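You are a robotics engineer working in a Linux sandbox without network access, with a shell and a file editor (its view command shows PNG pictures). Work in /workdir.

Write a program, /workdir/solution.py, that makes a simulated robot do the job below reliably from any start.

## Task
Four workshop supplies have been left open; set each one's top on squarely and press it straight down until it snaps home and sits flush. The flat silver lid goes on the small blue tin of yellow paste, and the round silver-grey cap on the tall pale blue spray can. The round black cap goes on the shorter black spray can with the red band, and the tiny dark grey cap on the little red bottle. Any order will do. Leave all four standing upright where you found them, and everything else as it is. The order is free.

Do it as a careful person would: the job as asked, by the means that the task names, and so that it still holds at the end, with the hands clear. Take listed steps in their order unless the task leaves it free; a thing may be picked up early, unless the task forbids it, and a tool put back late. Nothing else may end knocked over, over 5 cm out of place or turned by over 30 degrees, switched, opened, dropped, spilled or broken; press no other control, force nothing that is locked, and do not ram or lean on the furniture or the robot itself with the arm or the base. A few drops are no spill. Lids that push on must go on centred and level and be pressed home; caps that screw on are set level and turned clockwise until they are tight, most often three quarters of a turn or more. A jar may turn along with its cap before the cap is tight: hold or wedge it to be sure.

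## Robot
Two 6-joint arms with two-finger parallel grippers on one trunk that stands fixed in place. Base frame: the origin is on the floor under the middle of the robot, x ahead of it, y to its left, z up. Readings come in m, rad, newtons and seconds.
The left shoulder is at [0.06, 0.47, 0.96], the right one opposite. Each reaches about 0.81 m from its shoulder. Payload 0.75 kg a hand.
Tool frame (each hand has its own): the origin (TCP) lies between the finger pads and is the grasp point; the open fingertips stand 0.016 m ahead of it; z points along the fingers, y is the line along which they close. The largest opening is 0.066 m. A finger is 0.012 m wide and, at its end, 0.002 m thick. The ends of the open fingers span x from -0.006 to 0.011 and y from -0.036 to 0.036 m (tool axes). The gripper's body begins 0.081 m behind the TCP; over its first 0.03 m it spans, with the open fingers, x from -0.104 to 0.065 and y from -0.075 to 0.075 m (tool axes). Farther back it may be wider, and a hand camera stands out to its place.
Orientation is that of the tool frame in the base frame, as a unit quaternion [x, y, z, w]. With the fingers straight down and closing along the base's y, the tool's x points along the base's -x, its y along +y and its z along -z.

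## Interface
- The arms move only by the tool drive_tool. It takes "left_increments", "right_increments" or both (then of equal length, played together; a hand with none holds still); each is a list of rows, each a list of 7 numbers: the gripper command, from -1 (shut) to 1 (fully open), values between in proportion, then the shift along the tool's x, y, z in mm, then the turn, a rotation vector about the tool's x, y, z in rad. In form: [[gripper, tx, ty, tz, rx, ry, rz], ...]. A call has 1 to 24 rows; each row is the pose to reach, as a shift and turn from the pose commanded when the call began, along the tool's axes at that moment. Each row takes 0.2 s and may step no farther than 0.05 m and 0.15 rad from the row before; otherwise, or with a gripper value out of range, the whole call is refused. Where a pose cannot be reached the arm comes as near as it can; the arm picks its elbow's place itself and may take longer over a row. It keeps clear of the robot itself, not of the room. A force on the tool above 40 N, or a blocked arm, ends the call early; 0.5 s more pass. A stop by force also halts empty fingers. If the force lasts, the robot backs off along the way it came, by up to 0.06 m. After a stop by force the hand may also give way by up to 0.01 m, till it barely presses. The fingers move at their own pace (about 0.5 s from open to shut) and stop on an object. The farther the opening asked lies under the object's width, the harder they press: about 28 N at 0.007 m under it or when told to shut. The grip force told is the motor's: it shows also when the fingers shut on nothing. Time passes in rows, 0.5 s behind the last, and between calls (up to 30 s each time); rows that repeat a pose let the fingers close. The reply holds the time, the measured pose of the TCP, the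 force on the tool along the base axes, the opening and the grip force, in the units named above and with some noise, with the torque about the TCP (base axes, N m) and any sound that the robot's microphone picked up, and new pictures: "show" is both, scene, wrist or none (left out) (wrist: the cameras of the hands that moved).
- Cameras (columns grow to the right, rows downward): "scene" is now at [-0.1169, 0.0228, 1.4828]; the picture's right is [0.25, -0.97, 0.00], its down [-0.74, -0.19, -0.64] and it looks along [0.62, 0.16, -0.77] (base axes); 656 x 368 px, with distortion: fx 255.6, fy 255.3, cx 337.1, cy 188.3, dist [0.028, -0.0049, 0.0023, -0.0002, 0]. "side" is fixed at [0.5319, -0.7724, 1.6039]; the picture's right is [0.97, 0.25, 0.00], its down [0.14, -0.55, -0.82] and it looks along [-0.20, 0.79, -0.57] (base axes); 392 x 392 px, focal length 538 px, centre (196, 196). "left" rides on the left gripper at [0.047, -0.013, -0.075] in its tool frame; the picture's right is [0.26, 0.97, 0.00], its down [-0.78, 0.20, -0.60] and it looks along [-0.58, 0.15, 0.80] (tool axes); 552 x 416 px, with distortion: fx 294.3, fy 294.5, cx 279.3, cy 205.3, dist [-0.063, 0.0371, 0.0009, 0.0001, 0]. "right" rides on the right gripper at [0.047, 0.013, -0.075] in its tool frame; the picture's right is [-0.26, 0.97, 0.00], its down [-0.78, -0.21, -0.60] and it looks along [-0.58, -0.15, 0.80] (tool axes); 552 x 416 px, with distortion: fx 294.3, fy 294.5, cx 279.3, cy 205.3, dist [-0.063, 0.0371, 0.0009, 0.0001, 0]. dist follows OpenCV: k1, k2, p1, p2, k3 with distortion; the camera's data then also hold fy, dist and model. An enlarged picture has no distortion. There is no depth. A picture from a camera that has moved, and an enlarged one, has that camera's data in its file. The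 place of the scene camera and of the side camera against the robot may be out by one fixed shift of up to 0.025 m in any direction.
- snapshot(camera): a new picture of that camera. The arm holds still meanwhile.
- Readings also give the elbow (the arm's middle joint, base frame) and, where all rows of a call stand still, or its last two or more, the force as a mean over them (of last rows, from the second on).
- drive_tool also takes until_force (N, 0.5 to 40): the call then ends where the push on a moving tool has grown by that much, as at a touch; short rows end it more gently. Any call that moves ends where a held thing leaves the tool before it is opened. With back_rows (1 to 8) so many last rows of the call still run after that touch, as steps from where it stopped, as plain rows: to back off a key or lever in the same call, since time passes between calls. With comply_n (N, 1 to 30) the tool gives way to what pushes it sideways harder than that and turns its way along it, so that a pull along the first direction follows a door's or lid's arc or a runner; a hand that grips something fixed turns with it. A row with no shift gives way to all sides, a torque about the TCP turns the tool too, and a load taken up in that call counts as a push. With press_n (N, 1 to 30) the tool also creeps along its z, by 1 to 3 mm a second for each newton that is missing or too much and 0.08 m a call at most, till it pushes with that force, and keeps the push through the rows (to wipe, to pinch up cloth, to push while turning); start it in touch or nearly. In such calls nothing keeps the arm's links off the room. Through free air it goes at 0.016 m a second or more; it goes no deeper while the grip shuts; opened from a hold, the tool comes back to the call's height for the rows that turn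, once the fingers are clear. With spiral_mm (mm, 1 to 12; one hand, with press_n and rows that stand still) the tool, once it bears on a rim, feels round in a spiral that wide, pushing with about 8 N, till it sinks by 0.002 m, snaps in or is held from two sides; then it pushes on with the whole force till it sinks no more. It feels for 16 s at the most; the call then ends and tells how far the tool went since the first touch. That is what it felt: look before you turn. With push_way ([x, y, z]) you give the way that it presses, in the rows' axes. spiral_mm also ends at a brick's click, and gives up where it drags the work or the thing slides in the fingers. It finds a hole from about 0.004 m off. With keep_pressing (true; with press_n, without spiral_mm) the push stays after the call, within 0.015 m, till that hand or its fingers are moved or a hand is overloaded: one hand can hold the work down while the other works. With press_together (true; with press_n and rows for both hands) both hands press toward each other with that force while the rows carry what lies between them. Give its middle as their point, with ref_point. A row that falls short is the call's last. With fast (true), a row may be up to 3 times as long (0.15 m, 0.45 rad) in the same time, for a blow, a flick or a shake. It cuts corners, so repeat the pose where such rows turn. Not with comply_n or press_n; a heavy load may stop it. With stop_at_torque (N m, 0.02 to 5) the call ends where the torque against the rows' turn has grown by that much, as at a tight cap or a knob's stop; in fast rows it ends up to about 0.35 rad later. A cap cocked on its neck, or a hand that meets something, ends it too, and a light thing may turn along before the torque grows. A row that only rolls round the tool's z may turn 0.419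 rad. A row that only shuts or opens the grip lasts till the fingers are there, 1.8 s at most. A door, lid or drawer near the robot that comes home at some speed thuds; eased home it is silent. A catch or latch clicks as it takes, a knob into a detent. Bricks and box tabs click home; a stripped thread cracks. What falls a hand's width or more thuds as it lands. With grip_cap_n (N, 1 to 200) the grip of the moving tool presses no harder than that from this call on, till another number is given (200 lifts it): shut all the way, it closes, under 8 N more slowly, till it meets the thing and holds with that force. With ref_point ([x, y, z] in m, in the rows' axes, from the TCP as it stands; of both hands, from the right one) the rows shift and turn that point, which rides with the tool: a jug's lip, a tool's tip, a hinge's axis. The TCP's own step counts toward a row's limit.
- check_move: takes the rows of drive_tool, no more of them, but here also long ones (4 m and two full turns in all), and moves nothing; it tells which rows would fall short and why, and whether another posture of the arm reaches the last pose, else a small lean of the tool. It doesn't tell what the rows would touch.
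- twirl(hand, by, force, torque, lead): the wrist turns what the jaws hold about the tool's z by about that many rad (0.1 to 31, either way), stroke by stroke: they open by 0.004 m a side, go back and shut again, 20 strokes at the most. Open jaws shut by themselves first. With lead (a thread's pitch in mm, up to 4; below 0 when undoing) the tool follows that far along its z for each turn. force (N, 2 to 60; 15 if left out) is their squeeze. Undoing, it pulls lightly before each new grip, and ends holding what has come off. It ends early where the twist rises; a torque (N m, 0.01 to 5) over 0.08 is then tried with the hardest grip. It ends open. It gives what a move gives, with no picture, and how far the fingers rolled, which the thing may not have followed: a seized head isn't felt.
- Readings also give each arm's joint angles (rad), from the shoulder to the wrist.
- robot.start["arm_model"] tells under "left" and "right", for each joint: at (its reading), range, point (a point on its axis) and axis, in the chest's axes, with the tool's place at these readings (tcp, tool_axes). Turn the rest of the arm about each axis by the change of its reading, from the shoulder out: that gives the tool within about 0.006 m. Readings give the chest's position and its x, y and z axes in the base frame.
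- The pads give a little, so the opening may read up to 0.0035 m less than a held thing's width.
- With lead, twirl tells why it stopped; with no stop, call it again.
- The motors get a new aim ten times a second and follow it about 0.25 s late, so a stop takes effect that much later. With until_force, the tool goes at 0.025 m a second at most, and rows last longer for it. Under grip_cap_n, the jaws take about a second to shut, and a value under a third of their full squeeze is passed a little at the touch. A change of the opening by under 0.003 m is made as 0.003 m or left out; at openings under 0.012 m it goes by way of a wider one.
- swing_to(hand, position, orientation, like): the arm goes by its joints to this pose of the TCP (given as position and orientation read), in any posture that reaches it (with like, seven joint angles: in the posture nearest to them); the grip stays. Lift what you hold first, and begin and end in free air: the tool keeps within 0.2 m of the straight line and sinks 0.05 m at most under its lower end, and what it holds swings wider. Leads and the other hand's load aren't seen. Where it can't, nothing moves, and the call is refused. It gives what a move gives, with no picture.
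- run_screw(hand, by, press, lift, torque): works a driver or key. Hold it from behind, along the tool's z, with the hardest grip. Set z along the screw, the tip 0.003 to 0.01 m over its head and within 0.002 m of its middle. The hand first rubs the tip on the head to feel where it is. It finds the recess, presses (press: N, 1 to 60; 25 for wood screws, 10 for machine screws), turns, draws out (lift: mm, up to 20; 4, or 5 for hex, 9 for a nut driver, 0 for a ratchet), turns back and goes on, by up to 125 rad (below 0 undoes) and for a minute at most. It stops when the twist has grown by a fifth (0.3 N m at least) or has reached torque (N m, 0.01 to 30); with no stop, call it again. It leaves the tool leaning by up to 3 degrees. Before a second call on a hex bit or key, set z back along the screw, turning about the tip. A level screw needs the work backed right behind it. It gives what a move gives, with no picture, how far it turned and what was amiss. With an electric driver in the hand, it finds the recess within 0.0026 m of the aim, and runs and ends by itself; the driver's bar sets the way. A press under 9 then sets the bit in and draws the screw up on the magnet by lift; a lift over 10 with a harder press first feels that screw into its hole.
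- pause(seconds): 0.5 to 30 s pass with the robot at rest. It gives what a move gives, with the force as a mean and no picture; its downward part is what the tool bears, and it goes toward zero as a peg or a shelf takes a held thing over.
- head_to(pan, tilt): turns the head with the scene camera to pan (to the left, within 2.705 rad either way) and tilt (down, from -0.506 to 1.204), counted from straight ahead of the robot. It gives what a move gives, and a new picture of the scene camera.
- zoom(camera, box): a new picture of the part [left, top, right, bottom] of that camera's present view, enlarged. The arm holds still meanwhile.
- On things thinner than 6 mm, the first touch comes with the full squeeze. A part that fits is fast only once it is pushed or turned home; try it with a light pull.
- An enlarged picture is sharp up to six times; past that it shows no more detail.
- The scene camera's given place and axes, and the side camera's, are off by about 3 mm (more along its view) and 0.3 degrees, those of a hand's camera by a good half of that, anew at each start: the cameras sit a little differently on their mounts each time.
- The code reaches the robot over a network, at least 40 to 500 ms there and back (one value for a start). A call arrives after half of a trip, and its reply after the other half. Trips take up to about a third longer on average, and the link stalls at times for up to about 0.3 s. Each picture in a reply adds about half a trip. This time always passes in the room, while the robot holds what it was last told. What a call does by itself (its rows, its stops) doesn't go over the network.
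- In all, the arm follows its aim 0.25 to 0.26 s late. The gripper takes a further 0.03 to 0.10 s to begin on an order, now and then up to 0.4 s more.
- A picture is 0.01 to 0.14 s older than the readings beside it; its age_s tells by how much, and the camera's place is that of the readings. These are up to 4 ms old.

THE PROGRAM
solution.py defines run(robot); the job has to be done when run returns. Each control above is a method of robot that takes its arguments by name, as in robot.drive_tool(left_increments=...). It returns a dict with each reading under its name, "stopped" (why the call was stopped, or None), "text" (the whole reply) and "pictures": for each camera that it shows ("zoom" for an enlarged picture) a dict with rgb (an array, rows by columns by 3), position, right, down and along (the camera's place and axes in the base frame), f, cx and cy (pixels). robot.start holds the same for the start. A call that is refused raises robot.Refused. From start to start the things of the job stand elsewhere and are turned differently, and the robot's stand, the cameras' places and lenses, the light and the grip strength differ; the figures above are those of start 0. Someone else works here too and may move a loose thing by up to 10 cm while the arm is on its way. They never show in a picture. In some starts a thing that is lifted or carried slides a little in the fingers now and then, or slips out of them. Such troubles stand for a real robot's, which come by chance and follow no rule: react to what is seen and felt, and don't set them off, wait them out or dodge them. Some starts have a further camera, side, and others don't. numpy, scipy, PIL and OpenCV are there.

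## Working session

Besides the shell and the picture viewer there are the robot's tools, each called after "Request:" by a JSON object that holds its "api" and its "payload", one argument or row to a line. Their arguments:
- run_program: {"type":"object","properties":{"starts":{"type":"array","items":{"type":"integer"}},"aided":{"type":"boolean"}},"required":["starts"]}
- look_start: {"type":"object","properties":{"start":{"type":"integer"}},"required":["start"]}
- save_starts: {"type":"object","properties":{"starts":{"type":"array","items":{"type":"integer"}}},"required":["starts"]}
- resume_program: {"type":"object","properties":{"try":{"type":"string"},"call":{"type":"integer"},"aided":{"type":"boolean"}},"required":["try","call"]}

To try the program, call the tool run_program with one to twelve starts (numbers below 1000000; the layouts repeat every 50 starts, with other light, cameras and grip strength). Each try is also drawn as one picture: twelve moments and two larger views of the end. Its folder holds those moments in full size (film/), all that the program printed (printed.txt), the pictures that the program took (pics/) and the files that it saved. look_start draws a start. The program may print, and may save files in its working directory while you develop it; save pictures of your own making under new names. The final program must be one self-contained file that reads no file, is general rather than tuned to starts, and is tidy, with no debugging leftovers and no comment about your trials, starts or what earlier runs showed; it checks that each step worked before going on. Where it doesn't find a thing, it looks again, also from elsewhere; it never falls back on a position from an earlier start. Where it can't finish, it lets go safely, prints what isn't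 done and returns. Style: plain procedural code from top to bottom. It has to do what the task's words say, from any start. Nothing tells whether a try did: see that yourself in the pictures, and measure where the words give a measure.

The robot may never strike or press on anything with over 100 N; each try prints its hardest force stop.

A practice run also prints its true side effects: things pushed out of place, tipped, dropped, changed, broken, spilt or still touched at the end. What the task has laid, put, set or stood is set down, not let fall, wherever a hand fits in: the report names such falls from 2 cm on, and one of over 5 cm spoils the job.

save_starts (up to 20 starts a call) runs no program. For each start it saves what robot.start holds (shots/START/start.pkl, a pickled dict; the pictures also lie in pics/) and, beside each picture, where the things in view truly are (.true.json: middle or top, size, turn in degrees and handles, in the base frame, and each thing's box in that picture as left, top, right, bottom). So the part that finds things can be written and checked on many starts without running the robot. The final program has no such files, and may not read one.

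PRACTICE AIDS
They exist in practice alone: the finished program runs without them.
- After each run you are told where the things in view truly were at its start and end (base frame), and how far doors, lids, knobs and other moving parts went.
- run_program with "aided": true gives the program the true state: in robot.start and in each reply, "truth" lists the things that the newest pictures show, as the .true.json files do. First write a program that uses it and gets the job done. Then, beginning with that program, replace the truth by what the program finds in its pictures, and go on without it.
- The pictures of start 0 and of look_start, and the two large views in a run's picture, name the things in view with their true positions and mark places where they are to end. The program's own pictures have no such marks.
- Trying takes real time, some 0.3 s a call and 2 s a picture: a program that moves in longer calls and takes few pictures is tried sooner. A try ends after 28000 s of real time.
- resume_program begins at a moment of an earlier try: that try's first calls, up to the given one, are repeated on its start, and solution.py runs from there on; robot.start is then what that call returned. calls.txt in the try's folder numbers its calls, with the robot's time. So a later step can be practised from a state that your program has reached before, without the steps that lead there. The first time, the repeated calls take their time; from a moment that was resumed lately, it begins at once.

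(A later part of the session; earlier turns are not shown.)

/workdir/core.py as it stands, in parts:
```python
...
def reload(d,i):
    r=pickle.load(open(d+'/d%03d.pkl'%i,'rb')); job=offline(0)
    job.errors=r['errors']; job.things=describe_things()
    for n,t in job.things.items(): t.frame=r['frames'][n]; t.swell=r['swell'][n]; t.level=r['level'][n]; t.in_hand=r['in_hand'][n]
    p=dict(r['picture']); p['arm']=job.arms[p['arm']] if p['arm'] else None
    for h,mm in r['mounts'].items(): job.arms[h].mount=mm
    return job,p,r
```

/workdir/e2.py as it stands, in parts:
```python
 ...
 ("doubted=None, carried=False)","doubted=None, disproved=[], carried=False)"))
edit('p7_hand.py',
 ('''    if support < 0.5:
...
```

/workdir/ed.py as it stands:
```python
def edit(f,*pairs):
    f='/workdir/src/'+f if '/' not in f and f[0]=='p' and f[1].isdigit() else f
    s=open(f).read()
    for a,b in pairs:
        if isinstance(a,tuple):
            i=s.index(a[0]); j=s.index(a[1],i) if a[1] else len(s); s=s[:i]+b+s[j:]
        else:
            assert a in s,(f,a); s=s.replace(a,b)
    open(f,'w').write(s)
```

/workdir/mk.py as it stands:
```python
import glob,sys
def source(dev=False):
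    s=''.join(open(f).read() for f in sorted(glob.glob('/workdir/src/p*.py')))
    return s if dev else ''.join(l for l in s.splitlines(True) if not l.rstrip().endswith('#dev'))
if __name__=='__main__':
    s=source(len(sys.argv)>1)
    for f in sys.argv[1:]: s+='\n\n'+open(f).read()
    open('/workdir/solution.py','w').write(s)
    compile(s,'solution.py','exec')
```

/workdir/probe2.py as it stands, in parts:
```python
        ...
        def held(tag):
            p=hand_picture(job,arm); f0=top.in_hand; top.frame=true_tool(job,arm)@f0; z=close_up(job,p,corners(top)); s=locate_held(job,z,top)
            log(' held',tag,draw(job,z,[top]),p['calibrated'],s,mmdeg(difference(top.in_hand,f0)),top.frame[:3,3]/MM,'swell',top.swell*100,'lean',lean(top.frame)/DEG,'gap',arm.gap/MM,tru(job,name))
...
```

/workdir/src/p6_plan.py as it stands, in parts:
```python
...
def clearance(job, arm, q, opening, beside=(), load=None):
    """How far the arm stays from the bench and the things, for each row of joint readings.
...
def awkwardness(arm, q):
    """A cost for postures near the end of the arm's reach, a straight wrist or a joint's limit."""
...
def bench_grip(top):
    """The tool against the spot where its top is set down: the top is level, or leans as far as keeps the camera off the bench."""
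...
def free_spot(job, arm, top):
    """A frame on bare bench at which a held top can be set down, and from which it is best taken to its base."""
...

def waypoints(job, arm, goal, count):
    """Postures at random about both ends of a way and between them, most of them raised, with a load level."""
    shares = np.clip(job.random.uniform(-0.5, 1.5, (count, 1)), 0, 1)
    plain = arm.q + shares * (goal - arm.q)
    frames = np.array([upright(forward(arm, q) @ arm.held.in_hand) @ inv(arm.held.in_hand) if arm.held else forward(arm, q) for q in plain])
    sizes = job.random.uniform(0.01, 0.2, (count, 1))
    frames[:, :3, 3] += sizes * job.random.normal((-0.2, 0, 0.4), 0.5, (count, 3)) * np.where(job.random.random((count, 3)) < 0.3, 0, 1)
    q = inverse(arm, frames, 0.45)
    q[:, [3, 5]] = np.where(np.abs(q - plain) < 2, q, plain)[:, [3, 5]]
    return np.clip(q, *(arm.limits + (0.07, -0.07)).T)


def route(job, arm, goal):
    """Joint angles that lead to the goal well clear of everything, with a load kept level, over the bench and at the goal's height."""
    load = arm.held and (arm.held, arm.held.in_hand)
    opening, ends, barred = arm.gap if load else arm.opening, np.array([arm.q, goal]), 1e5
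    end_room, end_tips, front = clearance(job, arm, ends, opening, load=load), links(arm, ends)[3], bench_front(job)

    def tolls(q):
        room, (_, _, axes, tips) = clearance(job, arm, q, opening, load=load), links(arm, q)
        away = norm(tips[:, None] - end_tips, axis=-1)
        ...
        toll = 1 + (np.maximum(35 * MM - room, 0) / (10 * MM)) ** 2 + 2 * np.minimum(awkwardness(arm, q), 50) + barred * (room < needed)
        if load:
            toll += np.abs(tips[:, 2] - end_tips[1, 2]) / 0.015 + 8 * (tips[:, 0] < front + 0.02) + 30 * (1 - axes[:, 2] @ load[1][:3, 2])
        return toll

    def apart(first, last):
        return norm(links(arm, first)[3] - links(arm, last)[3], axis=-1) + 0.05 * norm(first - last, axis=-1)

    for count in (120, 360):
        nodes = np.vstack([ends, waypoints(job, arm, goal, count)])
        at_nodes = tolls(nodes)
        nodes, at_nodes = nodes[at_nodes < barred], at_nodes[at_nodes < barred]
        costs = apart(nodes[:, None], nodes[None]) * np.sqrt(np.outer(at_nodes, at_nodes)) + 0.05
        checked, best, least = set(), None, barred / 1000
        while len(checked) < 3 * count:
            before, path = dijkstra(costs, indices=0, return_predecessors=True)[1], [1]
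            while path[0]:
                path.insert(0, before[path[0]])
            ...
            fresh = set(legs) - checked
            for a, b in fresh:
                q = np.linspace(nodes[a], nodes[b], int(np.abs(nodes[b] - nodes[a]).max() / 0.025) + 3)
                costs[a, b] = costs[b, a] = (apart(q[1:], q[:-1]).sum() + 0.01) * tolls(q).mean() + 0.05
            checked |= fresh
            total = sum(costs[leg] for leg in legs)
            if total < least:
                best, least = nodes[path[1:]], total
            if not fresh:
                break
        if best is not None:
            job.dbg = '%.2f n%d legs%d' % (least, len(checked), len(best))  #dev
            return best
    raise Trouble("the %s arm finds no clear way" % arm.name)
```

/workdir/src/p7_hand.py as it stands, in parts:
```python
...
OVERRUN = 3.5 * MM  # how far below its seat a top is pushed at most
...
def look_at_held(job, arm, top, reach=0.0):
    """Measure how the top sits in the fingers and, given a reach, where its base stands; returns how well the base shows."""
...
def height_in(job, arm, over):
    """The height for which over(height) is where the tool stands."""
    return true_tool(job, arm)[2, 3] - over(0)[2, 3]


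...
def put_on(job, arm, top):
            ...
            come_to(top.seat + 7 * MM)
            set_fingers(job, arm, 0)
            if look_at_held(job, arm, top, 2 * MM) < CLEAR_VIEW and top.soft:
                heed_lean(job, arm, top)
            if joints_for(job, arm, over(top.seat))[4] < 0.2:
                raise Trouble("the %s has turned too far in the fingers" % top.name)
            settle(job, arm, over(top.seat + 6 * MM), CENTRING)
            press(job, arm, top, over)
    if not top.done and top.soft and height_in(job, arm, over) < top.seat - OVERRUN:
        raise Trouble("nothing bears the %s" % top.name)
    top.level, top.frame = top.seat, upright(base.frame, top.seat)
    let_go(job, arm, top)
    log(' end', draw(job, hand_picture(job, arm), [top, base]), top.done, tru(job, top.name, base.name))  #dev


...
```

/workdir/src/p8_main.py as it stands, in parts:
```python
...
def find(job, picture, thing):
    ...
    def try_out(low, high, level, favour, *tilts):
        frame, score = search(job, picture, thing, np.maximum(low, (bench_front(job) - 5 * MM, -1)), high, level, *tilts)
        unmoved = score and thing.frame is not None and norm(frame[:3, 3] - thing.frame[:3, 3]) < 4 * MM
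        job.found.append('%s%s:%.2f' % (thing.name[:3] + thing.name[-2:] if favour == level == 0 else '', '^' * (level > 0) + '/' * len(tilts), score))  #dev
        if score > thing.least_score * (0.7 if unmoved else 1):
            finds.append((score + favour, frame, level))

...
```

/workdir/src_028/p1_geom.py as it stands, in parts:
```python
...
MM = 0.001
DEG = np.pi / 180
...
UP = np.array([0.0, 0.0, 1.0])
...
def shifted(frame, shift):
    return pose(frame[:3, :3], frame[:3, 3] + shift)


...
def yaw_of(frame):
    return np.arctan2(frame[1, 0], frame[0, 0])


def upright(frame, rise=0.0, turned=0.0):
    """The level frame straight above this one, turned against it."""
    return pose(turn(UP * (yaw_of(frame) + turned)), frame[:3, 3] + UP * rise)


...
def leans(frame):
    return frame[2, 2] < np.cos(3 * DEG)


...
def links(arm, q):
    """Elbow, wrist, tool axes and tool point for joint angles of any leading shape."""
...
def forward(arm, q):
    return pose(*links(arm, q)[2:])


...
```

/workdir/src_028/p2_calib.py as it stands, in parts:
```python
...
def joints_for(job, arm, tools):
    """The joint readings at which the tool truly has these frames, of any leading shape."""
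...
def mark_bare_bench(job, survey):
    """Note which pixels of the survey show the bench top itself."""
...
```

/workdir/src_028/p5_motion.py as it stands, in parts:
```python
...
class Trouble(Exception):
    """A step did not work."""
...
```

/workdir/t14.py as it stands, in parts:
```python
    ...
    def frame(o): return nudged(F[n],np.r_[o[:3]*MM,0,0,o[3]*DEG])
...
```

```bash
cd /workdir && for s in 125 70; do echo "#### $s"; awk '/^==/{f=1} f' runs/029_start$s/log.txt | grep -v "step\|look\|route" | sed 's/ sw \[.*gap/ gap/' | cut -c1-230; done
```

```text
#### 125
== black cap set l  0 p 39 r  0 h  50 c 0.1 t 70
 off [-0.1 -0.2  0.1  0.   0.6  0.4] F [ 1.4 -2.8  5.3]
 held 5 1 0.85 0.85 slip [-0.1 -0.4  0.1  0.   0.   0. ] base REL [-160.2  -90.7    0.2   -0.    -0.     0. ] gap 44.7 black cap:[450 133 919] t0 y-90.0 black can:[610 223 972] t0 y85.0
 held 6 1 0.83 0.83 slip [ 0.2  0.1  0.  -0.2  0.1 -0. ] base REL [-160.5  -89.8   26.    -0.2    0.1    0. ] gap 44.7 black cap:[450 134 945] t0 y-90.0 black can:[610 223 972] t0 y85.0
 setting c0.0 h335 r0
 held 7 1 0.73 0.76 slip [ 0.3  0.1 -0.2 -0.3  0.1  0.3] base 0.81 [-0.6  0.5  0.2 -0.  -0.  -0. ] REL [  1.9  -0.1 173.4  -0.1  -0.6   0. ] gap 44.7 black cap:[ 612  223 1093] t1 y-166.0 black can:[610 223 972] t0 y85.0
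INJECT -45.00 [ 1.8 -4.6]
 held 8 0 0.73 0.73 slip [ 0.2 -0.  -0.3 -0.   0.2  0.1] base blind REL [ -1.7   0.1 167.6   0.2   0.2   0. ] gap 45.6 black cap:[ 610  218 1087] t0 y-165.0 black can:[610 223 972] t0 y85.0
 held 9 0 0.71 0.71 slip [ 0.   0.1 -0.  -0.1  0.   0. ] base blind REL [ -0.3  -0.  156.2   0.8  -0.    0. ] gap 45.6 black cap:[ 612  218 1075] t1 y-165.0 black can:[610 223 972] t0 y85.0
 held 10 0 0.76 0.76 slip [ 0.   0.2 -0.1 -0.2 -0.   0.1] base blind REL [ -0.5  -0.3 147.6  -0.4   0.1   0. ] gap 45.0 black cap:[ 611  218 1067] t0 y-165.0 black can:[610 223 972] t0 y85.0
 held 11 0 0.75 0.75 slip [ 0.8  0.6 -1.5 -1.2  4.6  1. ] base blind REL [ -1.3   1.7 146.9   4.3  -3.3   0. ] gap 45.1 black cap:[ 612  219 1066] t6 y-167.0 black can:[610 223 972] t0 y85.0
 heeded [ 4.3 -3.3]
   EVENT 246.50 snap None
 end 12 True black cap:[ 609  223 1058] t0 y-168.0 black can:[609 223 972] t0 y85.0
FOUND 13 blaap:0.29 ^:0.74 ^:0.74 | bluan:0.65 :0.65 | tinin:0.97 :0.97 | botle:0.79 :0.79 | silap:0.79 :0.79 | lidid:0.96 :0.96 | tinap:0.91 :0.91 |
== silver cap set l  0 p 63 r  0 h  15 c 3.8 t 264
 off [-0.2 -0.2  0.2  0.   0.4  0.4] F [-3.1  9.6  3.3]
 held 17 0 0.81 0.81 slip [ 0.6 -0.2 -0.7  0.2  0.1  0. ] base REL [-202.3  -54.3    0.2    0.2    0.1    0. ] gap 46.8 silver ca:[450  14 919] t0 y-90.0 blue can:[650  67 988] t0 y-30.0
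 held 18 1 0.81 0.81 slip [-0.1 -0.  -0.1  0.1 -0.2  0.2] base REL [-203.2  -54.9   23.7    0.3    0.1    0. ] gap 46.5 silver ca:[449  13 942] t0 y-90.0 blue can:[650  67 988] t0 y-30.0
 setting c1.4 h325 r0
 held 19 0 0.84 0.84 slip [ 0.1  0.  -0.   0.2  0.1  0.1] base 0.62 [ 0.5 -0.6 -0.9  0.   0.  -0. ] REL [ -1.5  -0.2 209.4   0.5   0.2   0. ] gap 46.5 silver ca:[ 651   66 1127] t0 y-140.0 blue can:[650  67 988] t0 y-30.0
 head | [649.2  69.5 899.9]
INJECT 180.00 [-4.   2.7]
 held 20 0 0.86 0.86 slip [ 0.  -0.   0.   0.1  0.   0.1] base blind REL [ -0.3  -0.7 200.9  -0.5  -0.1   0. ] gap 48.5 silver ca:[ 647   69 1120] t1 y-139.0 blue can:[650  67 988] t0 y-30.0
 held 21 0 0.84 0.84 slip [0.  0.  0.  0.1 0.1 0. ] base blind REL [ -0.2   0.5 190.7   0.1   0.    0. ] gap 48.5 silver ca:[ 648   70 1110] t0 y-139.0 blue can:[650  67 988] t0 y-30.0
 held 22 0 0.80 0.80 slip [ 0.2 -0.1 -0.6  0.2 -0.2  0.2] base blind REL [ -1.5   1.1 179.7  -0.3  -0.    0. ] gap 47.8 silver ca:[ 647   70 1098] t0 y-139.0 blue can:[650  67 988] t0 y-30.0
   EVENT 389.00 snap None
 end 23 True silver ca:[ 650   68 1091] t0 y-139.0 blue can:[650  68 988] t0 y-29.0
FOUND 24 silap:0.35 ^:0.00 ^:0.23 !| blaap:0.29 ^:0.75 ^:0.75 | tinin:0.97 :0.97 | botle:0.79 :0.79 | lidid:0.96 :0.96 | tinap:0.91 :0.91 |
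END [False, False, True, True] 405.90 54.71
#### 70
== black cap set l  0 p 57 r  0 h  30 c 0.6 t 71
 off [-0.6  0.2 -1.1  0.3  0.1  0.1] F [-0.4  0.2  3.5]
 held 5 1 0.81 0.81 slip [ 0.3 -0.2 -0.5 -0.  -0.1  0.2] base REL [-164.8  -25.9    0.1    0.    -0.2    0. ] gap 44.3 black cap:[500 129 919] t0 y-90.0 black can:[664 155 972] t0 y84.0
 held 6 1 0.87 0.87 slip [ 0.2 -0.  -0.2 -0.  -0.   0.1] base REL [-165.2  -26.7   26.5   -0.1    0.3    0. ] gap 44.3 black cap:[500 129 946] t0 y-90.0 black can:[664 155 972] t0 y84.0
 setting c0.1 h330 r0
 held 7 0 0.83 0.83 slip [ 0.3 -0.1 -0.2  0.1  0.2 -0. ] base 0.70 [-1.1  0.5  1.  -0.  -0.   0. ] REL [  0.9  -0.1 172.1   0.5  -0.3   0. ] gap 45.3 black cap:[ 665  155 1092] t0 y-150.0 black can:[664 155 972] t0 y84.0
INJECT 180.00 [-4.8  2.8]
 held 8 0 0.76 0.76 slip [ 0.   0.  -0.   0.   0.1 -0. ] base blind REL [  0.5  -0.2 167.8   0.    0.2   0. ] gap 45.3 black cap:[ 660  157 1088] t0 y-150.0 black can:[664 155 972] t0 y84.0
 held 9 0 0.83 0.83 slip [-0.1 -0.   0.1  0.1 -0.1  0. ] base blind REL [  0.3  -0.2 157.   -0.7  -0.2   0. ] gap 45.3 black cap:[ 660  157 1077] t1 y-150.0 black can:[664 155 972] t0 y84.0
 held 10 0 0.78 0.78 slip [ 0.2 -0.1 -0.3  0.   0.1  0.1] base blind REL [ -0.1   0.7 147.3  -0.6  -0.2   0. ] gap 44.6 black cap:[ 659  158 1067] t1 y-150.0 black can:[664 155 972] t0 y84.0
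 held 11 0 0.40 0.79 slip [ -3.5   0.2   3.1  -0.1 -11.6   0.1] base blind REL [  4.   -2.1 146.7  -9.3   5.6   0. ] gap 44.6 black cap:[ 661  157 1066] t11 y-151.0 black can:[665 155 972] t0 y84.0
 heeded [-9.3  5.6]
   EVENT 241.10 snap None
 end 12 True black cap:[ 663  156 1058] t0 y-151.0 black can:[663 156 972] t0 y85.0
FOUND 13 blaap:0.31 ^:0.70 ^:0.70 | bluan:0.63 :0.63 | tinin:0.98 :0.98 | botle:0.73 :0.73 | silap:0.79 :0.79 | lidid:0.95 :0.95 | tinap:0.83 :0.83 |
== silver cap set r  0 p 69 r  0 h  -5 c 5.5 t 260
 off [-0.3 -0.5  0.2 -0.1  0.5  1. ] F [11.4 24.  -4.1]
 held 17 0 0.70 0.70 slip [-0.  -0.2 -1.4  0.1  0.2  0.1] base REL [-125.    23.     0.1    0.2    0.     0. ] gap 47.1 silver ca:[500   8 920] t0 y-90.0 blue can:[623 -16 988] t0 y-136.0
 held 18 1 0.81 0.81 slip [-0.8 -0.1  0.5  0.1 -0.4  0. ] base REL [-124.4   23.    22.6    0.1    0.2    0. ] gap 47.1 silver ca:[500   8 942] t0 y-90.0 blue can:[623 -16 988] t0 y-136.0
 setting c1.3 h40 r0
 held 19 0 0.85 0.85 slip [ 0.  -0.   0.2  0.  -0.  -0.1] base 0.59 [-0.8 -0.5 -0.8  0.  -0.   0. ] REL [  1.1   0.5 207.8  -0.    0.1   0. ] gap 47.1 silver ca:[ 625  -15 1126] t0 y-44.0 blue can:[623 -16 988] t0 y-136.0
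 head | [623.5 -16.5 899.9]
INJECT 180.00 [-4.2 -3.7]
 held 20 0 0.88 0.88 slip [ 0.1  0.1 -0.2 -0.1  0.2  0.1] base blind REL [  0.   -0.8 196.    0.1   0.1   0. ] gap 49.0 silver ca:[ 621  -20 1115] t0 y-44.0 blue can:[623 -16 988] t0 y-136.0
 held 21 0 0.88 0.88 slip [-0.1 -0.1  0.1  0.  -0.1 -0.1] base blind REL [  0.   -0.5 190.9   0.    0.2   0. ] gap 49.0 silver ca:[ 621  -19 1110] t0 y-45.0 blue can:[623 -16 988] t0 y-136.0
 held 22 0 0.88 0.88 slip [-0.2  0.2  0.2 -0.1 -1.7  0.1] base blind REL [  1.4  -0.9 179.8  -2.   -1.9   0. ] gap 48.4 silver ca:[ 622  -20 1099] t3 y-45.0 blue can:[623 -16 988] t0 y-136.0
   EVENT 409.80 snap None
 end 23 True silver ca:[ 623  -16 1091] t0 y-44.0 blue can:[623 -16 988] t0 y-136.0
FOUND 24 silap:0.24 ^:0.41 ^:0.41 | blaap:0.31 ^:0.70 ^:0.70 | tinin:0.98 :0.98 | botle:0.73 :0.73 | lidid:0.94 :0.94 | tinap:0.84 :0.84 |
END [False, False, True, True] 429.00 47.28
```

```bash
cd /workdir && for s in 114 74; do echo "#### $s"; awk '/^==/{f=1} f' runs/029_start$s/log.txt | grep -v "step\|look\|route" | sed 's/ sw \[.*gap/ gap/' | cut -c1-230 | head -64; done
```

```text
#### 114
== black cap set l  0 p 54 r  0 h-125 c 0.4 t 67
 off [ 0.   0.1  0.1 -0.   0.6 -0.1] F [-14.4   7.1   0.7]
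 held 5 0 0.83 0.83 slip [ 0.1  0.2 -0.5 -0.  -0.2 -0.2] base REL [-200.6  -63.3    0.6    0.3    0.1    0. ] gap 44.2 black cap:[450  99 919] t0 y-90.0 black can:[650 162 972] t0 y-158.0
 held 6 1 0.85 0.85 slip [ 0.3 -0.  -0.2  0.1  0.  -0. ] base REL [-200.6  -62.1   25.    -0.2    0.2    0. ] gap 44.2 black cap:[450 100 944] t0 y-90.0 black can:[650 162 972] t0 y-158.0
 setting c0.0 h335 r0
 held 7 0 0.79 0.79 slip [ 0.2  0.  -0.2 -0.   0.1 -0.1] base 0.76 [-4.6  0.1  3.3 -0.  -0.   0. ] REL [  3.9  -1.7 169.    0.2   0.1   0. ] gap 45.1 black cap:[ 654  160 1088] t0 y10.0 black can:[650 162 972] t0 y-158.0
INJECT 0.00 [ 4.4 -2.1]
 held 8 0 0.80 0.80 slip [ 0.  0. -0. -0. -0. -0.] base blind REL [ -0.2   0.5 169.6  -0.2   0.5   0. ] gap 45.1 black cap:[ 655  160 1089] t0 y10.0 black can:[650 162 972] t0 y-158.0
 held 9 0 0.83 0.83 slip [ 0. -0. -0. -0. -0. -0.] base blind REL [  0.3  -0.2 157.9  -1.1   0.2   0. ] gap 45.1 black cap:[ 655  159 1077] t1 y10.0 black can:[650 162 972] t0 y-158.0
 held 10 0 0.85 0.85 slip [ 0.7 -0.2 -1.1 -0.   1.7 -0.1] base blind REL [ -1.7   0.8 145.    2.7  -0.7   0. ] gap 44.5 black cap:[ 654  160 1064] t2 y10.0 black can:[650 162 972] t0 y-158.0
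 held 11 0 0.29 0.83 slip [ 1.4  0.2 -3.2 -0.3  7.7  0.3] base blind REL [ -2.7   1.8 147.3   7.6  -4.1   0. ] gap 44.5 black cap:[ 655  160 1066] t8 y9.0 black can:[650 162 972] t0 y-158.0
 heeded [ 7.6 -4. ]
   EVENT 218.00 snap None
 end 12 True black cap:[ 650  162 1058] t0 y8.0 black can:[650 162 972] t0 y-158.0
FOUND 13 blaap:0.30 ^:0.64 ^:0.64 | bluan:0.73 :0.73 | tinin:0.98 :0.98 | botle:0.79 :0.79 | silap:0.80 :0.80 | lidid:0.91 :0.91 | tinap:0.85 :0.85 |
== silver cap set r  0 p 57 r  0 h -15 c 1.0 t 235
 off [ 0.6  0.1 -0.6  0.   0.6 -0.6] F [-10.  -23.9  -0.6]
 held 17 1 0.66 0.69 slip [ 0.5 -0.1 -0.9 -0.2  0.   0.1] base REL [-141.    36.4    0.3   -0.1   -0.1    0. ] gap 46.5 silver ca:[450 -20 919] t0 y-90.0 blue can:[587 -57 988] t0 y102.0
 held 18 1 0.82 0.82 slip [-0.2  0.1 -0.1 -0.1 -0.1 -0. ] base REL [-140.7   36.5   25.5   -0.3   -0.1    0. ] gap 46.5 silver ca:[450 -20 944] t0 y-90.0 blue can:[587 -57 988] t0 y102.0
 setting c0.6 h40 r0
 held 19 0 0.81 0.81 slip [ 0.2  0.1 -0.1 -0.1  0.1 -0.2] base 0.61 [-2.4 -0.2  0.5  0.   0.  -0. ] REL [  2.6  -0.  207.3   0.2  -0.1   0. ] gap 48.4 silver ca:[ 591  -56 1126] t0 y-35.0 blue can:[587 -57 988] t0 y102.0
 head | [592.3 -52.2 899.8]
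INJECT 90.00 [-3.7  4.5]
 held 20 0 0.82 0.82 slip [ 0.1 -0.1 -0.1 -0.1  0.1 -0.1] base blind REL [ -0.4  -0.  202.4  -0.3  -0.5   0. ] gap 48.4 silver ca:[ 586  -52 1121] t0 y-35.0 blue can:[587 -57 988] t0 y102.0
 held 21 0 0.76 0.76 slip [-0.1  0.1  0.1 -0.1 -0.1 -0.1] base blind REL [ -0.   -0.4 190.9  -0.4   0.    0. ] gap 48.4 silver ca:[ 587  -52 1109] t0 y-36.0 blue can:[587 -57 988] t0 y102.0
 held 22 0 0.73 0.73 slip [ 0.1  0.1 -0.4 -0.2 -0.1 -0.1] base blind REL [ -0.9  -0.3 179.    0.2  -0.3   0. ] gap 47.9 silver ca:[ 586  -52 1097] t1 y-36.0 blue can:[587 -57 988] t0 y102.0
 held 23 0 0.76 0.76 slip [ 0.1 -0.  -0.3 -0.1  0.6 -0.2] base blind REL [ -0.1   0.3 178.2  -0.4  -0.3   0. ] gap 47.9 silver ca:[ 587  -51 1096] t0 y-36.0 blue can:[587 -57 988] t0 y102.0
 end 24 False silver ca:[ 586  -47 1090] t16 y-37.0 blue can:[587 -57 988] t0 y102.0
FOUND 25 silap:0.00 ^:0.28 ^:0.28 !| blaap:0.24 ^:0.68 ^:0.68 | tinin:0.98 :0.98 | botle:0.79 :0.79 | lidid:0.93 :0.93 | tinap:0.86 :0.86 |
SOUGHT 26 silap:0.35 ^:0.00 ^:0.00 !|
SOUGHT 27 silap:0.35 ^:0.00 ^:0.00 !|
SOUGHT 28 silap:0.30 ^:0.00 ^:0.00 !|
SOUGHT 29 silap:0.35 ^:0.26 ^:0.35 !|
SOUGHT 30 silap:0.35 ^:0.19 ^:0.20 !|
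SOUGHT 31 silap:0.34 ^:0.00 ^:0.00 !|
SOUGHT 32 silap:0.35 ^:0.00 ^:0.00 !|
SOUGHT 33 silap:0.30 ^:0.00 ^:0.00 !|
SOUGHT 34 silap:0.35 ^:0.15 ^:0.20 !|
SOUGHT 35 silap:0.35 ^:0.23 ^:0.27 !|
END [False, False, True, False] 524.70 66.31
#### 74
== black cap set l  0 p 51 r  0 h  30 c 0.3 t 72
 off [ 0.1  0.  -0.9  0.2  0.3  0.8] F [-12.7  17.1  -0.4]
 held 5 1 0.87 0.87 slip [ 0.2 -0.2 -0.7 -0.   0.  -0. ] base REL [-79.   41.6   0.1   0.1   0.    0. ] gap 43.8 black cap:[509 130 919] t0 y-90.0 black can:[587  88 972] t0 y-14.0
 held 6 1 0.90 0.90 slip [ 0.3 -0.  -0.2 -0.   0.  -0. ] base REL [-79.2  42.6  26.5  -0.4   0.2   0. ] gap 43.8 black cap:[509 131 946] t1 y-90.0 black can:[587  88 972] t0 y-14.0
 setting c0.0 h325 r0
 held 7 0 0.82 0.82 slip [ 0.2  0.  -0.1 -0.   0.1 -0. ] base 0.60 [-1.3  0.9  1.   0.   0.  -0. ] REL [  2.3  -1.8 173.8  -0.   -0.1   0. ] gap 45.1 black cap:[ 590   86 1093] t0 y-155.0 black can:[587  88 972] t0 y-14.0
 head | [585.3  86.3 900. ]
INJECT 0.00 [ 4.6 -3.1]
 held 8 0 0.79 0.79 slip [ 0. -0. -0. -0.  0. -0.] base blind REL [  0.1  -0.  168.3  -0.1  -0.4   0. ] gap 45.1 black cap:[ 594   84 1087] t0 y-155.0 black can:[587  88 972] t0 y-14.0
 held 9 0 0.86 0.86 slip [ 0.  0. -0. -0.  0. -0.] base blind REL [ -0.2   0.3 157.4  -0.3   0.4   0. ] gap 45.1 black cap:[ 593   84 1076] t1 y-155.0 black can:[587  88 972] t0 y-14.0
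 held 10 0 0.82 0.82 slip [ 0.5  0.  -0.9 -0.1  1.6  0.1] base blind REL [ -1.2  -0.1 145.6   0.7  -0.5   0. ] gap 44.8 black cap:[ 593   83 1064] t1 y-155.0 black can:[587  88 972] t0 y-14.0
 held 11 0 0.20 0.76 slip [ 3.4  0.1 -9.6 -0.2 22.8  0.3] base blind REL [ -8.    5.9 151.1  17.7 -12.1   0. ] gap 44.8 black cap:[ 592   85 1068] t22 y-154.0 black can:[586  88 972] t0 y-15.0
 heeded [ 17.7 -12.1]
TROUBLE the black cap has turned too far in the fingers 233.30 [0.0448, 0.0659]
FOUND 12 bluan:0.63 :0.63 | blaan:0.46 :0.46 | tinin:0.97 :0.97 | botle:0.82 :0.82 | silap:0.80 :0.80 | lidid:0.92 :0.92 | tinap:0.76 :0.76 |
 held 13 0 0.83 0.83 slip [ 0.1  0.  -0.1 -0.1  0.1  0.1] base REL [ -2.7   3.2 165.1  17.7 -12.2   0. ] gap 44.8 black cap:[ 594   84 1082] t22 y-154.0 black can:[586  88 972] t0 y-15.0
 setting c0.2 h5 r0
 held 14 0 0.89 0.89 slip [ 1.  -0.  -0.4 -0.   2.2 -0.2] base blind REL [ -0.7  -2.9 174.1   1.6   0.6   0. ] gap 44.8 black cap:[ 591   84 1094] t2 y-117.0 black can:[586  88 972] t0 y-15.0
 head !| [584.2  86.2 900. ]
TROUBLE the black can does not show 261.10 [0.0448, 0.0659]
FOUND 15 bluan:0.51 :0.51 | blaan:0.26 :0.24 !| tinin:0.97 :0.97 | botle:0.68 :0.68 | silap:0.81 :0.81 | lidid:0.92 :0.92 | tinap:0.87 :0.87 |
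 held 16 0 0.90 0.90 slip [ 0.1 -0.  -0.1 -0.1  0.2 -0. ] base REL [ -2.9  -2.  188.7   1.3   1.6   0. ] gap 44.8 black cap:[ 589   85 1109] t2 y-117.0 black can:[586  88 972] t0 y-15.0
TROUBLE the left arm finds no clear way 282.80 [0.0448, 0.0659]
FOUND 17 bluan:0.55 :0.55 | blaan:0.27 :0.24 !| tinin:0.97 :0.97 | botle:0.53 :0.53 | silap:0.80 :0.80 | lidid:0.92 :0.92 | tinap:0.86 :0.86 |
 held 18 0 0.90 0.90 slip [-0.   0.  -0.  -0.1  0.   0. ] base REL [ -3.5  -1.  198.9   1.    2.    0. ] gap 44.8 black cap:[ 588   87 1119] t2 y-117.0 black can:[586  88 972] t0 y-15.0
TROUBLE the left arm finds no clear way 309.30 [0.0448, 0.0659]
FOUND 19 bluan:0.53 :0.53 | blaan:0.26 :0.23 !| tinin:0.97 :0.97 | botle:0.62 :0.62 | silap:0.80 :0.80 | lidid:0.92 :0.92 | tinap:0.86 :0.86 |
 held 20 0 0.89 0.89 slip [ 0.   0.  -0.  -0.1  0.  -0. ] base REL [ -0.2  -4.3 188.4   1.8   0.9   0. ] gap 44.8 black cap:[ 592   83 1108] t2 y-117.0 black can:[586  88 972] t0 y-15.0
TROUBLE the left arm finds no clear way 334.70 [0.0448, 0.0659]
FOUND 21 bluan:0.53 :0.53 | blaan:0.26 :0.23 !| tinin:0.97 :0.97 | botle:0.64 :0.64 | silap:0.81 :0.81 | lidid:0.92 :0.92 | tinap:0.86 :0.86 |
 held 22 0 0.89 0.89 slip [ 0.   0.  -0.  -0.1  0.  -0. ] base REL [ -0.4  -4.4 189.2   2.1   0.5   0. ] gap 44.8 black cap:[ 592   83 1109] t2 y-117.0 black can:[586  88 972] t0 y-15.0
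TROUBLE the left arm finds no clear way 360.60 [0.0448, 0.0659]
FOUND 23 bluan:0.54 :0.54 | blaan:0.27 :0.27 !| tinin:0.97 :0.97 | botle:0.57 :0.57 | silap:0.80 :0.80 | lidid:0.92 :0.92 | tinap:0.86 :0.86 |
 held 24 0 0.89 0.89 slip [-0.   0.  -0.  -0.1  0.  -0. ] base REL [ -0.2  -4.7 195.    2.    0.6   0. ] gap 44.8 black cap:[ 592   82 1115] t2 y-117.0 black can:[586  88 972] t0 y-15.0
TROUBLE the left arm finds no clear way 386.70 [0.0448, 0.0659]
FOUND 25 bluan:0.55 :0.55 | blaan:0.25 :0.20 !| tinin:0.97 :0.97 | botle:0.52 :0.52 | silap:0.81 :0.81 | lidid:0.92 :0.92 | tinap:0.86 :0.86 |
 held 26 0 0.89 0.89 slip [ 0.   0.  -0.  -0.1  0.   0. ] base REL [ -0.5  -4.9 199.4   2.1   0.5   0. ] gap 44.8 black cap:[ 592   82 1119] t2 y-117.0 black can:[586  88 972] t0 y-15.0
TROUBLE the left arm finds no clear way 410.60 [0.0448, 0.0659]
FOUND 27 bluan:0.56 :0.56 | blaan:0.26 :0.24 !| tinin:0.97 :0.97 | botle:0.48 :0.48 | silap:0.80 :0.80 | lidid:0.92 :0.92 | tinap:0.85 :0.85 |
 held 28 0 0.89 0.89 slip [-0.   0.  -0.  -0.1 -0.  -0. ] base REL [ -0.7  -5.1 203.5   2.2   0.4   0. ] gap 44.8 black cap:[ 592   82 1123] t2 y-117.0 black can:[586  88 972] t0 y-15.0
TROUBLE the left arm finds no clear way 434.70 [0.0448, 0.0659]
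FOUND 29 bluan:0.59 :0.59 | blaan:0.34 :0.34 | tinin:0.97 :0.97 | botle:0.41 :0.41 | silap:0.81 :0.81 | lidid:0.92 :0.92 | tinap:0.86 :0.86 |
 held 30 0 0.89 0.89 slip [-0.   0.  -0.  -0.1  0.  -0. ] base REL [ -0.8  -5.1 209.1   2.2   0.5   0. ] gap 44.8 black cap:[ 592   82 1129] t2 y-117.0 black can:[586  88 972] t0 y-15.0
TROUBLE the left arm finds no clear way 457.90 [0.0448, 0.0659]
FOUND 31 bluan:0.61 :0.61 | blaan:0.39 :0.39 | tinin:0.97 :0.97 | botle:0.24 :0.12 !| silap:0.80 :0.80 | lidid:0.92 :0.92 | tinap:0.85 :0.85 |
 held 32 0 0.89 0.89 slip [ 0.   0.  -0.  -0.1  0.  -0. ] base REL [ -0.9  -4.6 216.    2.4   0.5   0. ] gap 44.8 black cap:[ 592   82 1136] t2 y-117.0 black can:[586  88 972] t0 y-15.0
TROUBLE the left arm finds no clear way 482.10 [0.0448, 0.0659]
FOUND 33 bluan:0.61 :0.61 | blaan:0.43 :0.43 | tinin:0.97 :0.97 | botle:0.25 :0.00 !| silap:0.80 :0.80 | lidid:0.92 :0.92 | tinap:0.86 :0.86 |
TROUBLE the left arm finds no clear way 492.40 [0.0448, 0.0659]
```

```bash
cd /workdir && sed -i "s/'^' \* (level > 0)/'^' * bool(level > 0)/" src/p8_main.py && cat > t47.py <<'E'
import mk
from core import *
exec(compile(mk.source(True),'core_src','exec'))
d='runs/029_start74'
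job,p,r=reload(d,16); j1,job.survey,_=reload(d,1); job.survey['covered']=np.ones(job.survey['rgb'].shape[:2],bool); mark_bare_bench(job,job.survey)
job.random=np.random.default_rng(0)
for a in job.arms.values(): a.ready=True
arm=p['arm']; arm.q=p['q']; arm.read=p['read']; arm.gap=p['gap']; top=arm.held=job.things['black cap']; top.failures=2
for i in (10,11,13,14,16,18,20,32): print(i,reload(d,i)[1]['q'])
print(arm.limits.T)
spot=free_spot(job,arm,top); print(spot[:3,3],yaw_of(spot)/DEG)
g=bench_grip(top); print('pitch',np.arccos(-g[2,2])/DEG,np.arccos(-top.in_hand[2,2])/DEG)
goal=joints_for(job,arm,shifted(spot,UP*20*MM)@g); print(goal)
print(clearance(job,arm,np.array([arm.q,goal]),arm.gap,load=(top,top.in_hand))/MM)
print({n:t.frame[:3,3] for n,t in job.things.items()})
for k in range(3):
    try: print(route(job,arm,goal))
    except Trouble as e: print(e)
E
python t47.py; python dm.py 029_start74 3 1 12 14 15
```

```text
10 [-0.62  0.5   1.04  0.02  0.71 -0.13]
11 [-0.62  0.48  1.08  0.02  0.66 -0.13]
13 [-0.62  0.49  1.01  0.02  0.71 -0.13]
14 [-0.88  0.62  1.    1.28  1.   -1.54]
16 [-0.88  0.6   0.99  1.27  1.   -1.53]
18 [-0.88  0.59  0.97  1.26  1.01 -1.51]
20 [-0.88  0.63  0.95  1.25  1.01 -1.49]
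32 [-0.88  0.64  0.83  1.18  1.05 -1.36]
[[-3.05 -1.82  0.03 -3.05 -1.83 -3.05]
 [ 3.05  1.22  3.11  3.05  2.2   3.05]]
[0.55 0.18 0.9 ] -105.0
pitch 65.85778215571654 77.85757692218974
[-0.19  0.81  1.04 -1.18  1.5   1.78]
[27.08 15.42]
{'blue can': array([ 0.61, -0.01,  0.9 ]), 'black can': array([0.58, 0.09, 0.9 ]), 'tin': array([ 0.51, -0.22,  0.9 ]), 'bottle': array([0.71, 0.32, 0.9 ]), 'silver cap': array([0.51, 0.01, 0.9 ]), 'black cap': array([0.58, 0.08, 1.09]), 'lid': array([ 0.5 , -0.11,  0.9 ]), 'tiny cap': array([0.51, 0.24, 0.9 ])}
the left arm finds no clear way
the left arm finds no clear way
the left arm finds no clear way
```

View /workdir/v/a.png

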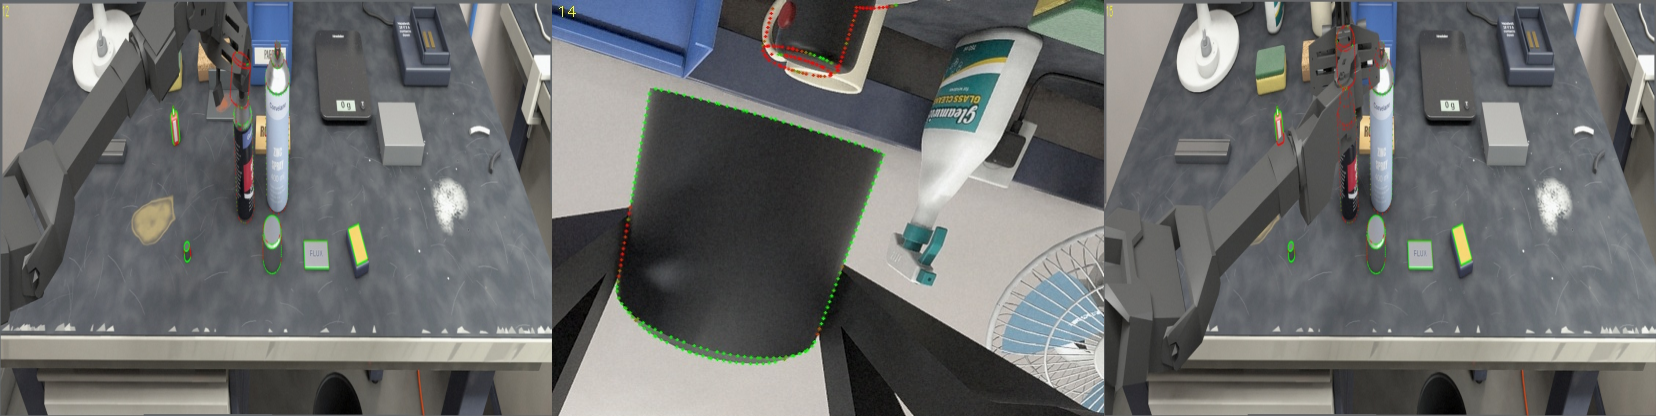

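```bash
cd /workdir && cat >> t47.py <<'E'
load=(top,top.in_hand)
q=np.linspace(arm.q,goal,21); print(clearance(job,arm,q,arm.gap,load=load)/MM); print(links(arm,q)[3][::2]); print(awkwardness(arm,q))
W=waypoints(job,arm,goal,120); print(np.sort(clearance(job,arm,W,arm.gap,load=load)/MM)[::5])
for dz in (.02,.05,.1):
    g2=joints_for(job,arm,shifted(forward(arm,goal),UP*dz)); print(dz,g2,clearance(job,arm,np.linspace(goal,g2,6),arm.gap,load=load)/MM)
    g2=joints_for(job,arm,shifted(forward(arm,arm.q),UP*dz)); print(dz,g2,clearance(job,arm,np.linspace(arm.q,g2,6),arm.gap,load=load)/MM)
E
python t47.py | tail -24
```

```text
the left arm finds no clear way
the left arm finds no clear way
the left arm finds no clear way
[ 27.08  -3.53  -2.68  -6.63  -5.92  -3.03   7.43   3.92 -11.31 -23.65 -34.22 -42.3  -47.62 -50.11 -49.71 -46.38 -40.51 -31.24 -18.57  -2.74  15.42]
[[0.58 0.09 1.11]
 [0.59 0.13 1.06]
 [0.59 0.15 1.01]
 [0.58 0.17 0.97]
 [0.57 0.18 0.93]
 [0.56 0.19 0.91]
 [0.54 0.18 0.9 ]
 [0.53 0.18 0.9 ]
 [0.53 0.18 0.91]
 [0.54 0.18 0.93]
 [0.55 0.19 0.96]]
[0.16 0.13 0.1  0.08 0.06 0.04 0.03 0.02 0.01 0.   0.   0.   0.   0.01 0.02 0.03 0.05 0.07 0.09 0.11 0.14]
[-182.44 -111.12  -44.94  -33.16  -24.9   -11.85   -3.4    -0.86    4.85    8.37   15.1    19.95   23.61   25.4    30.07   35.67   40.14   44.44   50.79   60.16   72.62
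   91.76  104.38  130.98]
0.02 [-0.18  0.81  0.97 -1.21  1.53  1.65] [15.42 20.99 26.58 32.19 37.82 43.46]
0.02 [-0.85  0.63  0.88  1.19  1.03 -1.49] [27.08 30.41 33.61 36.21 38.87 41.57]
0.05 [-0.18  0.78  0.92 -1.21  1.56  1.58] [15.42 27.   38.6  48.59 49.11 49.86]
0.05 [-0.85  0.65  0.75  1.13  1.07 -1.37] [27.08 36.26 44.95 53.38 61.81 70.17]
0.1 [-0.18  0.77  0.77 -1.21  1.62  1.43] [15.42 37.15 46.77 47.12 50.36 55.67]
0.1 [-0.85  0.77  0.35  1.01  1.2  -1.1 ] [ 27.08  47.28  66.43  82.27  96.39 111.13]
```

```bash
cd /workdir && awk '/^ held 22/{f=1} /^ end 24/{f=0} f' runs/029_start114/log.txt | cut -c1-130 | awk 'NR%3==1'; python - <<'E'
from ed import edit
edit('p6_plan.py',
('''def waypoints(job, arm, goal, count):
    """Postures at random about both ends of a way and between them, most of them raised, with a load level."""''',
'''def waypoints(job, arm, goal, count, level):
    """Postures at random about both ends of a way and between them, most of them raised, if wanted with the load level."""'''),
('@ inv(arm.held.in_hand) if arm.held else forward(arm, q)','@ inv(arm.held.in_hand) if level else forward(arm, q)'),
('''    for count in (120, 360):
        nodes = np.vstack([ends, waypoints(job, arm, goal, count)])''','''    for count, level in ((120, load), (360, load), (360, False)):
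        nodes = np.vstack([ends, waypoints(job, arm, goal, count, level)])'''))
E
sed -i '/^load=/,$d' t47.py; sed -i 's/range(3)/range(6)/; s/print(route(job,arm,goal))/t=time.time(); v=route(job,arm,goal); print(job.dbg,time.time()-t)/' t47.py; python t47.py | tail -6
```

```text
 held 22 0 0.73 0.73 slip [ 0.1  0.1 -0.4 -0.2 -0.1 -0.1] base blind REL [ -0.9  -0.3 179.    0.2  -0.3   0. ] sw [-2.7 -1.9] gap 
   step [  0.2   0.2 178.5  -0.6  -0.7   0. ] F [21.1 15.1  8.4] lead [  1.  -34.3  11.8   9.8  -8.5   0.2] gap 47.9
   step [ -0.3  -0.  178.3  -0.5  -0.7   0. ] F [16.9 12.4  8. ] lead [  0.7 -33.   21.3  10.6 -15.8  -2.5] gap 47.9
   step [  0.4   0.8 178.   -0.3  -0.2   0. ] F [-16.  -15.   -1.7] lead [-0.7 16.6  7.1 15.4  6.7 -1.2] gap 47.9
   step [ -0.4   0.  178.   -0.2   0.4   0. ] F [ 0.1  0.6 11.5] lead [-2.1 17.6 15.3 11.9  6.9  0.8] gap 47.9
   step [ -0.4  -0.1 178.1   0.2   0.1   0. ] F [-4.7 -2.6 11.5] lead [-2.7 23.8 17.3  9.3  4.4 14. ] gap 47.9
   step [ -0.1  -0.1 177.9   0.3   0.1   0. ] F [ 0.8  0.8 15. ] lead [-2.1 27.5 21.8  7.7  3.2 15.2] gap 47.9
   step [  0.   -0.1 177.9   0.1   0.3   0. ] F [ 4.6  5.2 18.8] lead [-2.6 32.8 20.7 10.3 11.9 15.9] gap 47.9
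   step [ -0.   -0.4 177.7   0.2   0.3   0. ] F [-0.4 -0.3 15.5] lead [-2.  38.3 22.1  8.7 12.  17. ] gap 47.9
   step [  0.4  -0.1 177.8  -0.    0.2   0. ] F [ 4.7  2.9 22.6] lead [-2.3 46.  17.9 10.5 19.3 16.8] gap 47.9
   step [  0.2  -0.3 177.6   0.2   0.3   0. ] F [ 2.5  2.5 23.7] lead [-1.6 49.4 24.   7.  14.9 20.3] gap 47.9
   step [ -0.1   0.2 178.3  -0.6  -0.3   0. ] F [21.3 16.6  8.8] lead [ -3.6 -34.2   5.1  11.3  -6.5  -2.4] gap 47.9
   step [ -0.1   0.1 178.3  -0.6  -0.4   0. ] F [15.1 12.6  5.4] lead [ -3.8 -33.8  13.5  12.9  -5.7  -5.4] gap 47.9
   step [ -0.2   0.  178.2  -0.7  -0.7   0. ] F [20.  16.1 10.3] lead [ -2.6 -29.5  18.9   7.3 -12.2  -1. ] gap 47.9
   step [  0.7   0.3 178.   -0.4  -0.2   0. ] F [-8.5 -5.5  5.2] lead [-2.1 19.5  7.2  6.9  4.9 17.4] gap 47.9
   step [  0.3  -0.2 178.    0.4  -0.5   0. ] F [-6.7 -4.4  7. ] lead [-0.4 20.9 13.8  9.2  8.7 15.6] gap 47.9
   step [  0.2  -0.2 178.1   0.4  -0.7   0. ] F [ 3.   2.1 14.8] lead [ 0.1 27.8 11.8 13.7 13.3 14.8] gap 47.9
   step [  0.   -0.1 177.8  -0.1   0.2   0. ] F [-13.4 -11.    5.4] lead [ 3.1 32.9 14.9 13.5  9.2 13.4] gap 47.9
   step [ -0.1  -0.  177.8  -0.2   0.5   0. ] F [-12.9 -12.    6.1] lead [ 1.9 37.9 17.6 17.3  8.5 15. ] gap 47.9
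   step [ -0.1   0.3 177.8  -0.2   0.4   0. ] F [ 0.9  0.7 19.9] lead [ 2.1 43.4 18.1 11.2 11.6 25.9] gap 47.9
   step [ -0.8  -0.3 178.    0.4   0.2   0. ] F [-13.9 -10.3   9.1] lead [ 2.7 46.7 24.3  6.4  9.8 27. ] gap 47.9
the left arm finds no clear way
the left arm finds no clear way
the left arm finds no clear way
the left arm finds no clear way
the left arm finds no clear way
the left arm finds no clear way
```

```bash
cd /workdir && sed -i '/^for k in range(6)/,$d' t47.py && cat >> t47.py <<'E'
import inspect
src=mk.source(True); i=src.index('def route('); j=src.index('# -----',i)
code=src[i:j].replace('            if not fresh:\n','            TOT.append(total)\n            if not fresh:\n').replace('        if best is not None:','        print(count,len(nodes),len(checked),np.sort(TOT)[:5],TOT[-1],at_nodes[:2]); TOT.clear()\n        if best is not None:')
TOT=[]; exec(code)
try: route(job,arm,goal)
except Trouble as e: print(e)
load=(top,top.in_hand)
g1=joints_for(job,arm,shifted(forward(arm,arm.q),(-.1,0,.1))); g2=joints_for(job,arm,shifted(forward(arm,goal),(-.1,0,.3)))
print(g1,g2)
for a,b in((arm.q,g1),(g1,g2),(g2,goal)): print(clearance(job,arm,np.linspace(a,b,12),arm.gap,load=load)/MM)
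E
python t47.py | tail -9
```

```text
{'blue can': array([ 0.61, -0.01,  0.9 ]), 'black can': array([0.58, 0.09, 0.9 ]), 'tin': array([ 0.51, -0.22,  0.9 ]), 'bottle': array([0.71, 0.32, 0.9 ]), 'silver cap': array([0.51, 0.01, 0.9 ]), 'black cap': array([0.58, 0.08, 1.09]), 'lid': array([ 0.5 , -0.11,  0.9 ]), 'tiny cap': array([0.51, 0.24, 0.9 ])}
120 85 361 [31078.01 32666.71 33533.48 34597.02 36947.19] 33533.48077982416 [12.19  5.64]
360 222 1080 [33287.03 33517.9  33815.06 34958.14 35575.32] 55180.676456272166 [12.19  5.64]
360 236 1081 [17636.88 18878.93 21787.64 22079.95 22181.36] 30069.727595108157 [12.19  5.64]
the left arm finds no clear way
[-1.02  0.39  1.    1.18  1.22 -1.43] [-0.22  0.48  0.6  -1.25  1.75  0.98]
[ 27.08  34.66  43.69  53.05  62.18  71.89  82.04  92.43 102.97 113.58 124.22 134.84]
[134.84 104.22  89.35  86.81  84.95  85.29  92.46 106.67 126.04 150.   176.59 213.48]
[213.48 185.26 157.51 130.81 106.21  83.77  65.67  53.71  48.07  45.31  45.5   15.42]
```

```bash
cd /workdir && python - <<'E'
from ed import edit
edit('p6_plan.py',
('''def waypoints(job, arm, goal, count, level):
    """Postures at random about both ends of a way and between them, most of them raised, if wanted with the load level."""''',
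'''def waypoints(job, arm, goal, count, berth):
    """Postures at random about both ends of a way and between them, most of them raised, with a load level.

    With a berth (m) they all lie that much higher and nearer to the robot, and the load may tilt."""'''),
('''    frames = np.array([upright(forward(arm, q) @ arm.held.in_hand) @ inv(arm.held.in_hand) if level else forward(arm, q) for q in plain])
''','''    frames = np.array([shifted(forward(arm, q), (-berth / 2, 0, berth)) for q in plain])
    if arm.held and not berth:
        frames = np.array([upright(frame @ arm.held.in_hand) for frame in frames]) @ inv(arm.held.in_hand)
'''),
('''    for count, level in ((120, load), (360, load), (360, False)):
        nodes = np.vstack([ends, waypoints(job, arm, goal, count, level)])''','''    for count, berth in ((120, 0.0), (360, 0.0), (120, 0.15)):
        nodes = np.vstack([ends, waypoints(job, arm, goal, count, berth)])'''))
edit('p7_hand.py',
('''    if not top.done and top.soft and height_in(job, arm, over) < top.seat - OVERRUN:
        raise Trouble("nothing bears the %s" % top.name)
''','''    if not top.done and top.soft:
        look_at_held(job, arm, top)
        if leans(top.frame) or not top.seat - 1.5 * MM < top.frame[2, 3] - base.frame[2, 3] < top.seat + 3.5 * MM:
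            raise Trouble("the %s does not go onto the %s" % (top.name, base.name))
'''))
E
sed -i '/^import inspect/,$d' t47.py && cat >> t47.py <<'E'
for k in range(8):
    t=time.time()
    try: v=route(job,arm,goal); print(job.dbg,time.time()-t, np.min([clearance(job,arm,np.linspace(a,b,12),arm.gap,load=(top,top.in_hand)).min() for a,b in zip([arm.q,*v],v)]))
    except Trouble as e: print(e)
E
python t47.py | tail -8
```

```text
9.19 n361 legs2 9.587766647338867 0.008141339
9.14 n299 legs3 9.174493312835693 0.011397949
8.98 n361 legs3 9.04092025756836 0.013756113
8.93 n354 legs3 8.650066137313843 0.008631485
9.45 n360 legs3 9.568946361541748 0.0131765455
9.13 n360 legs3 10.355015516281128 0.011493647
9.56 n360 legs2 9.946054697036743 0.012081547
8.46 n331 legs3 9.972052574157715 0.012063877
```

```bash
cd /workdir && python mk.py dev_log.py
```

```text
(no output)
```

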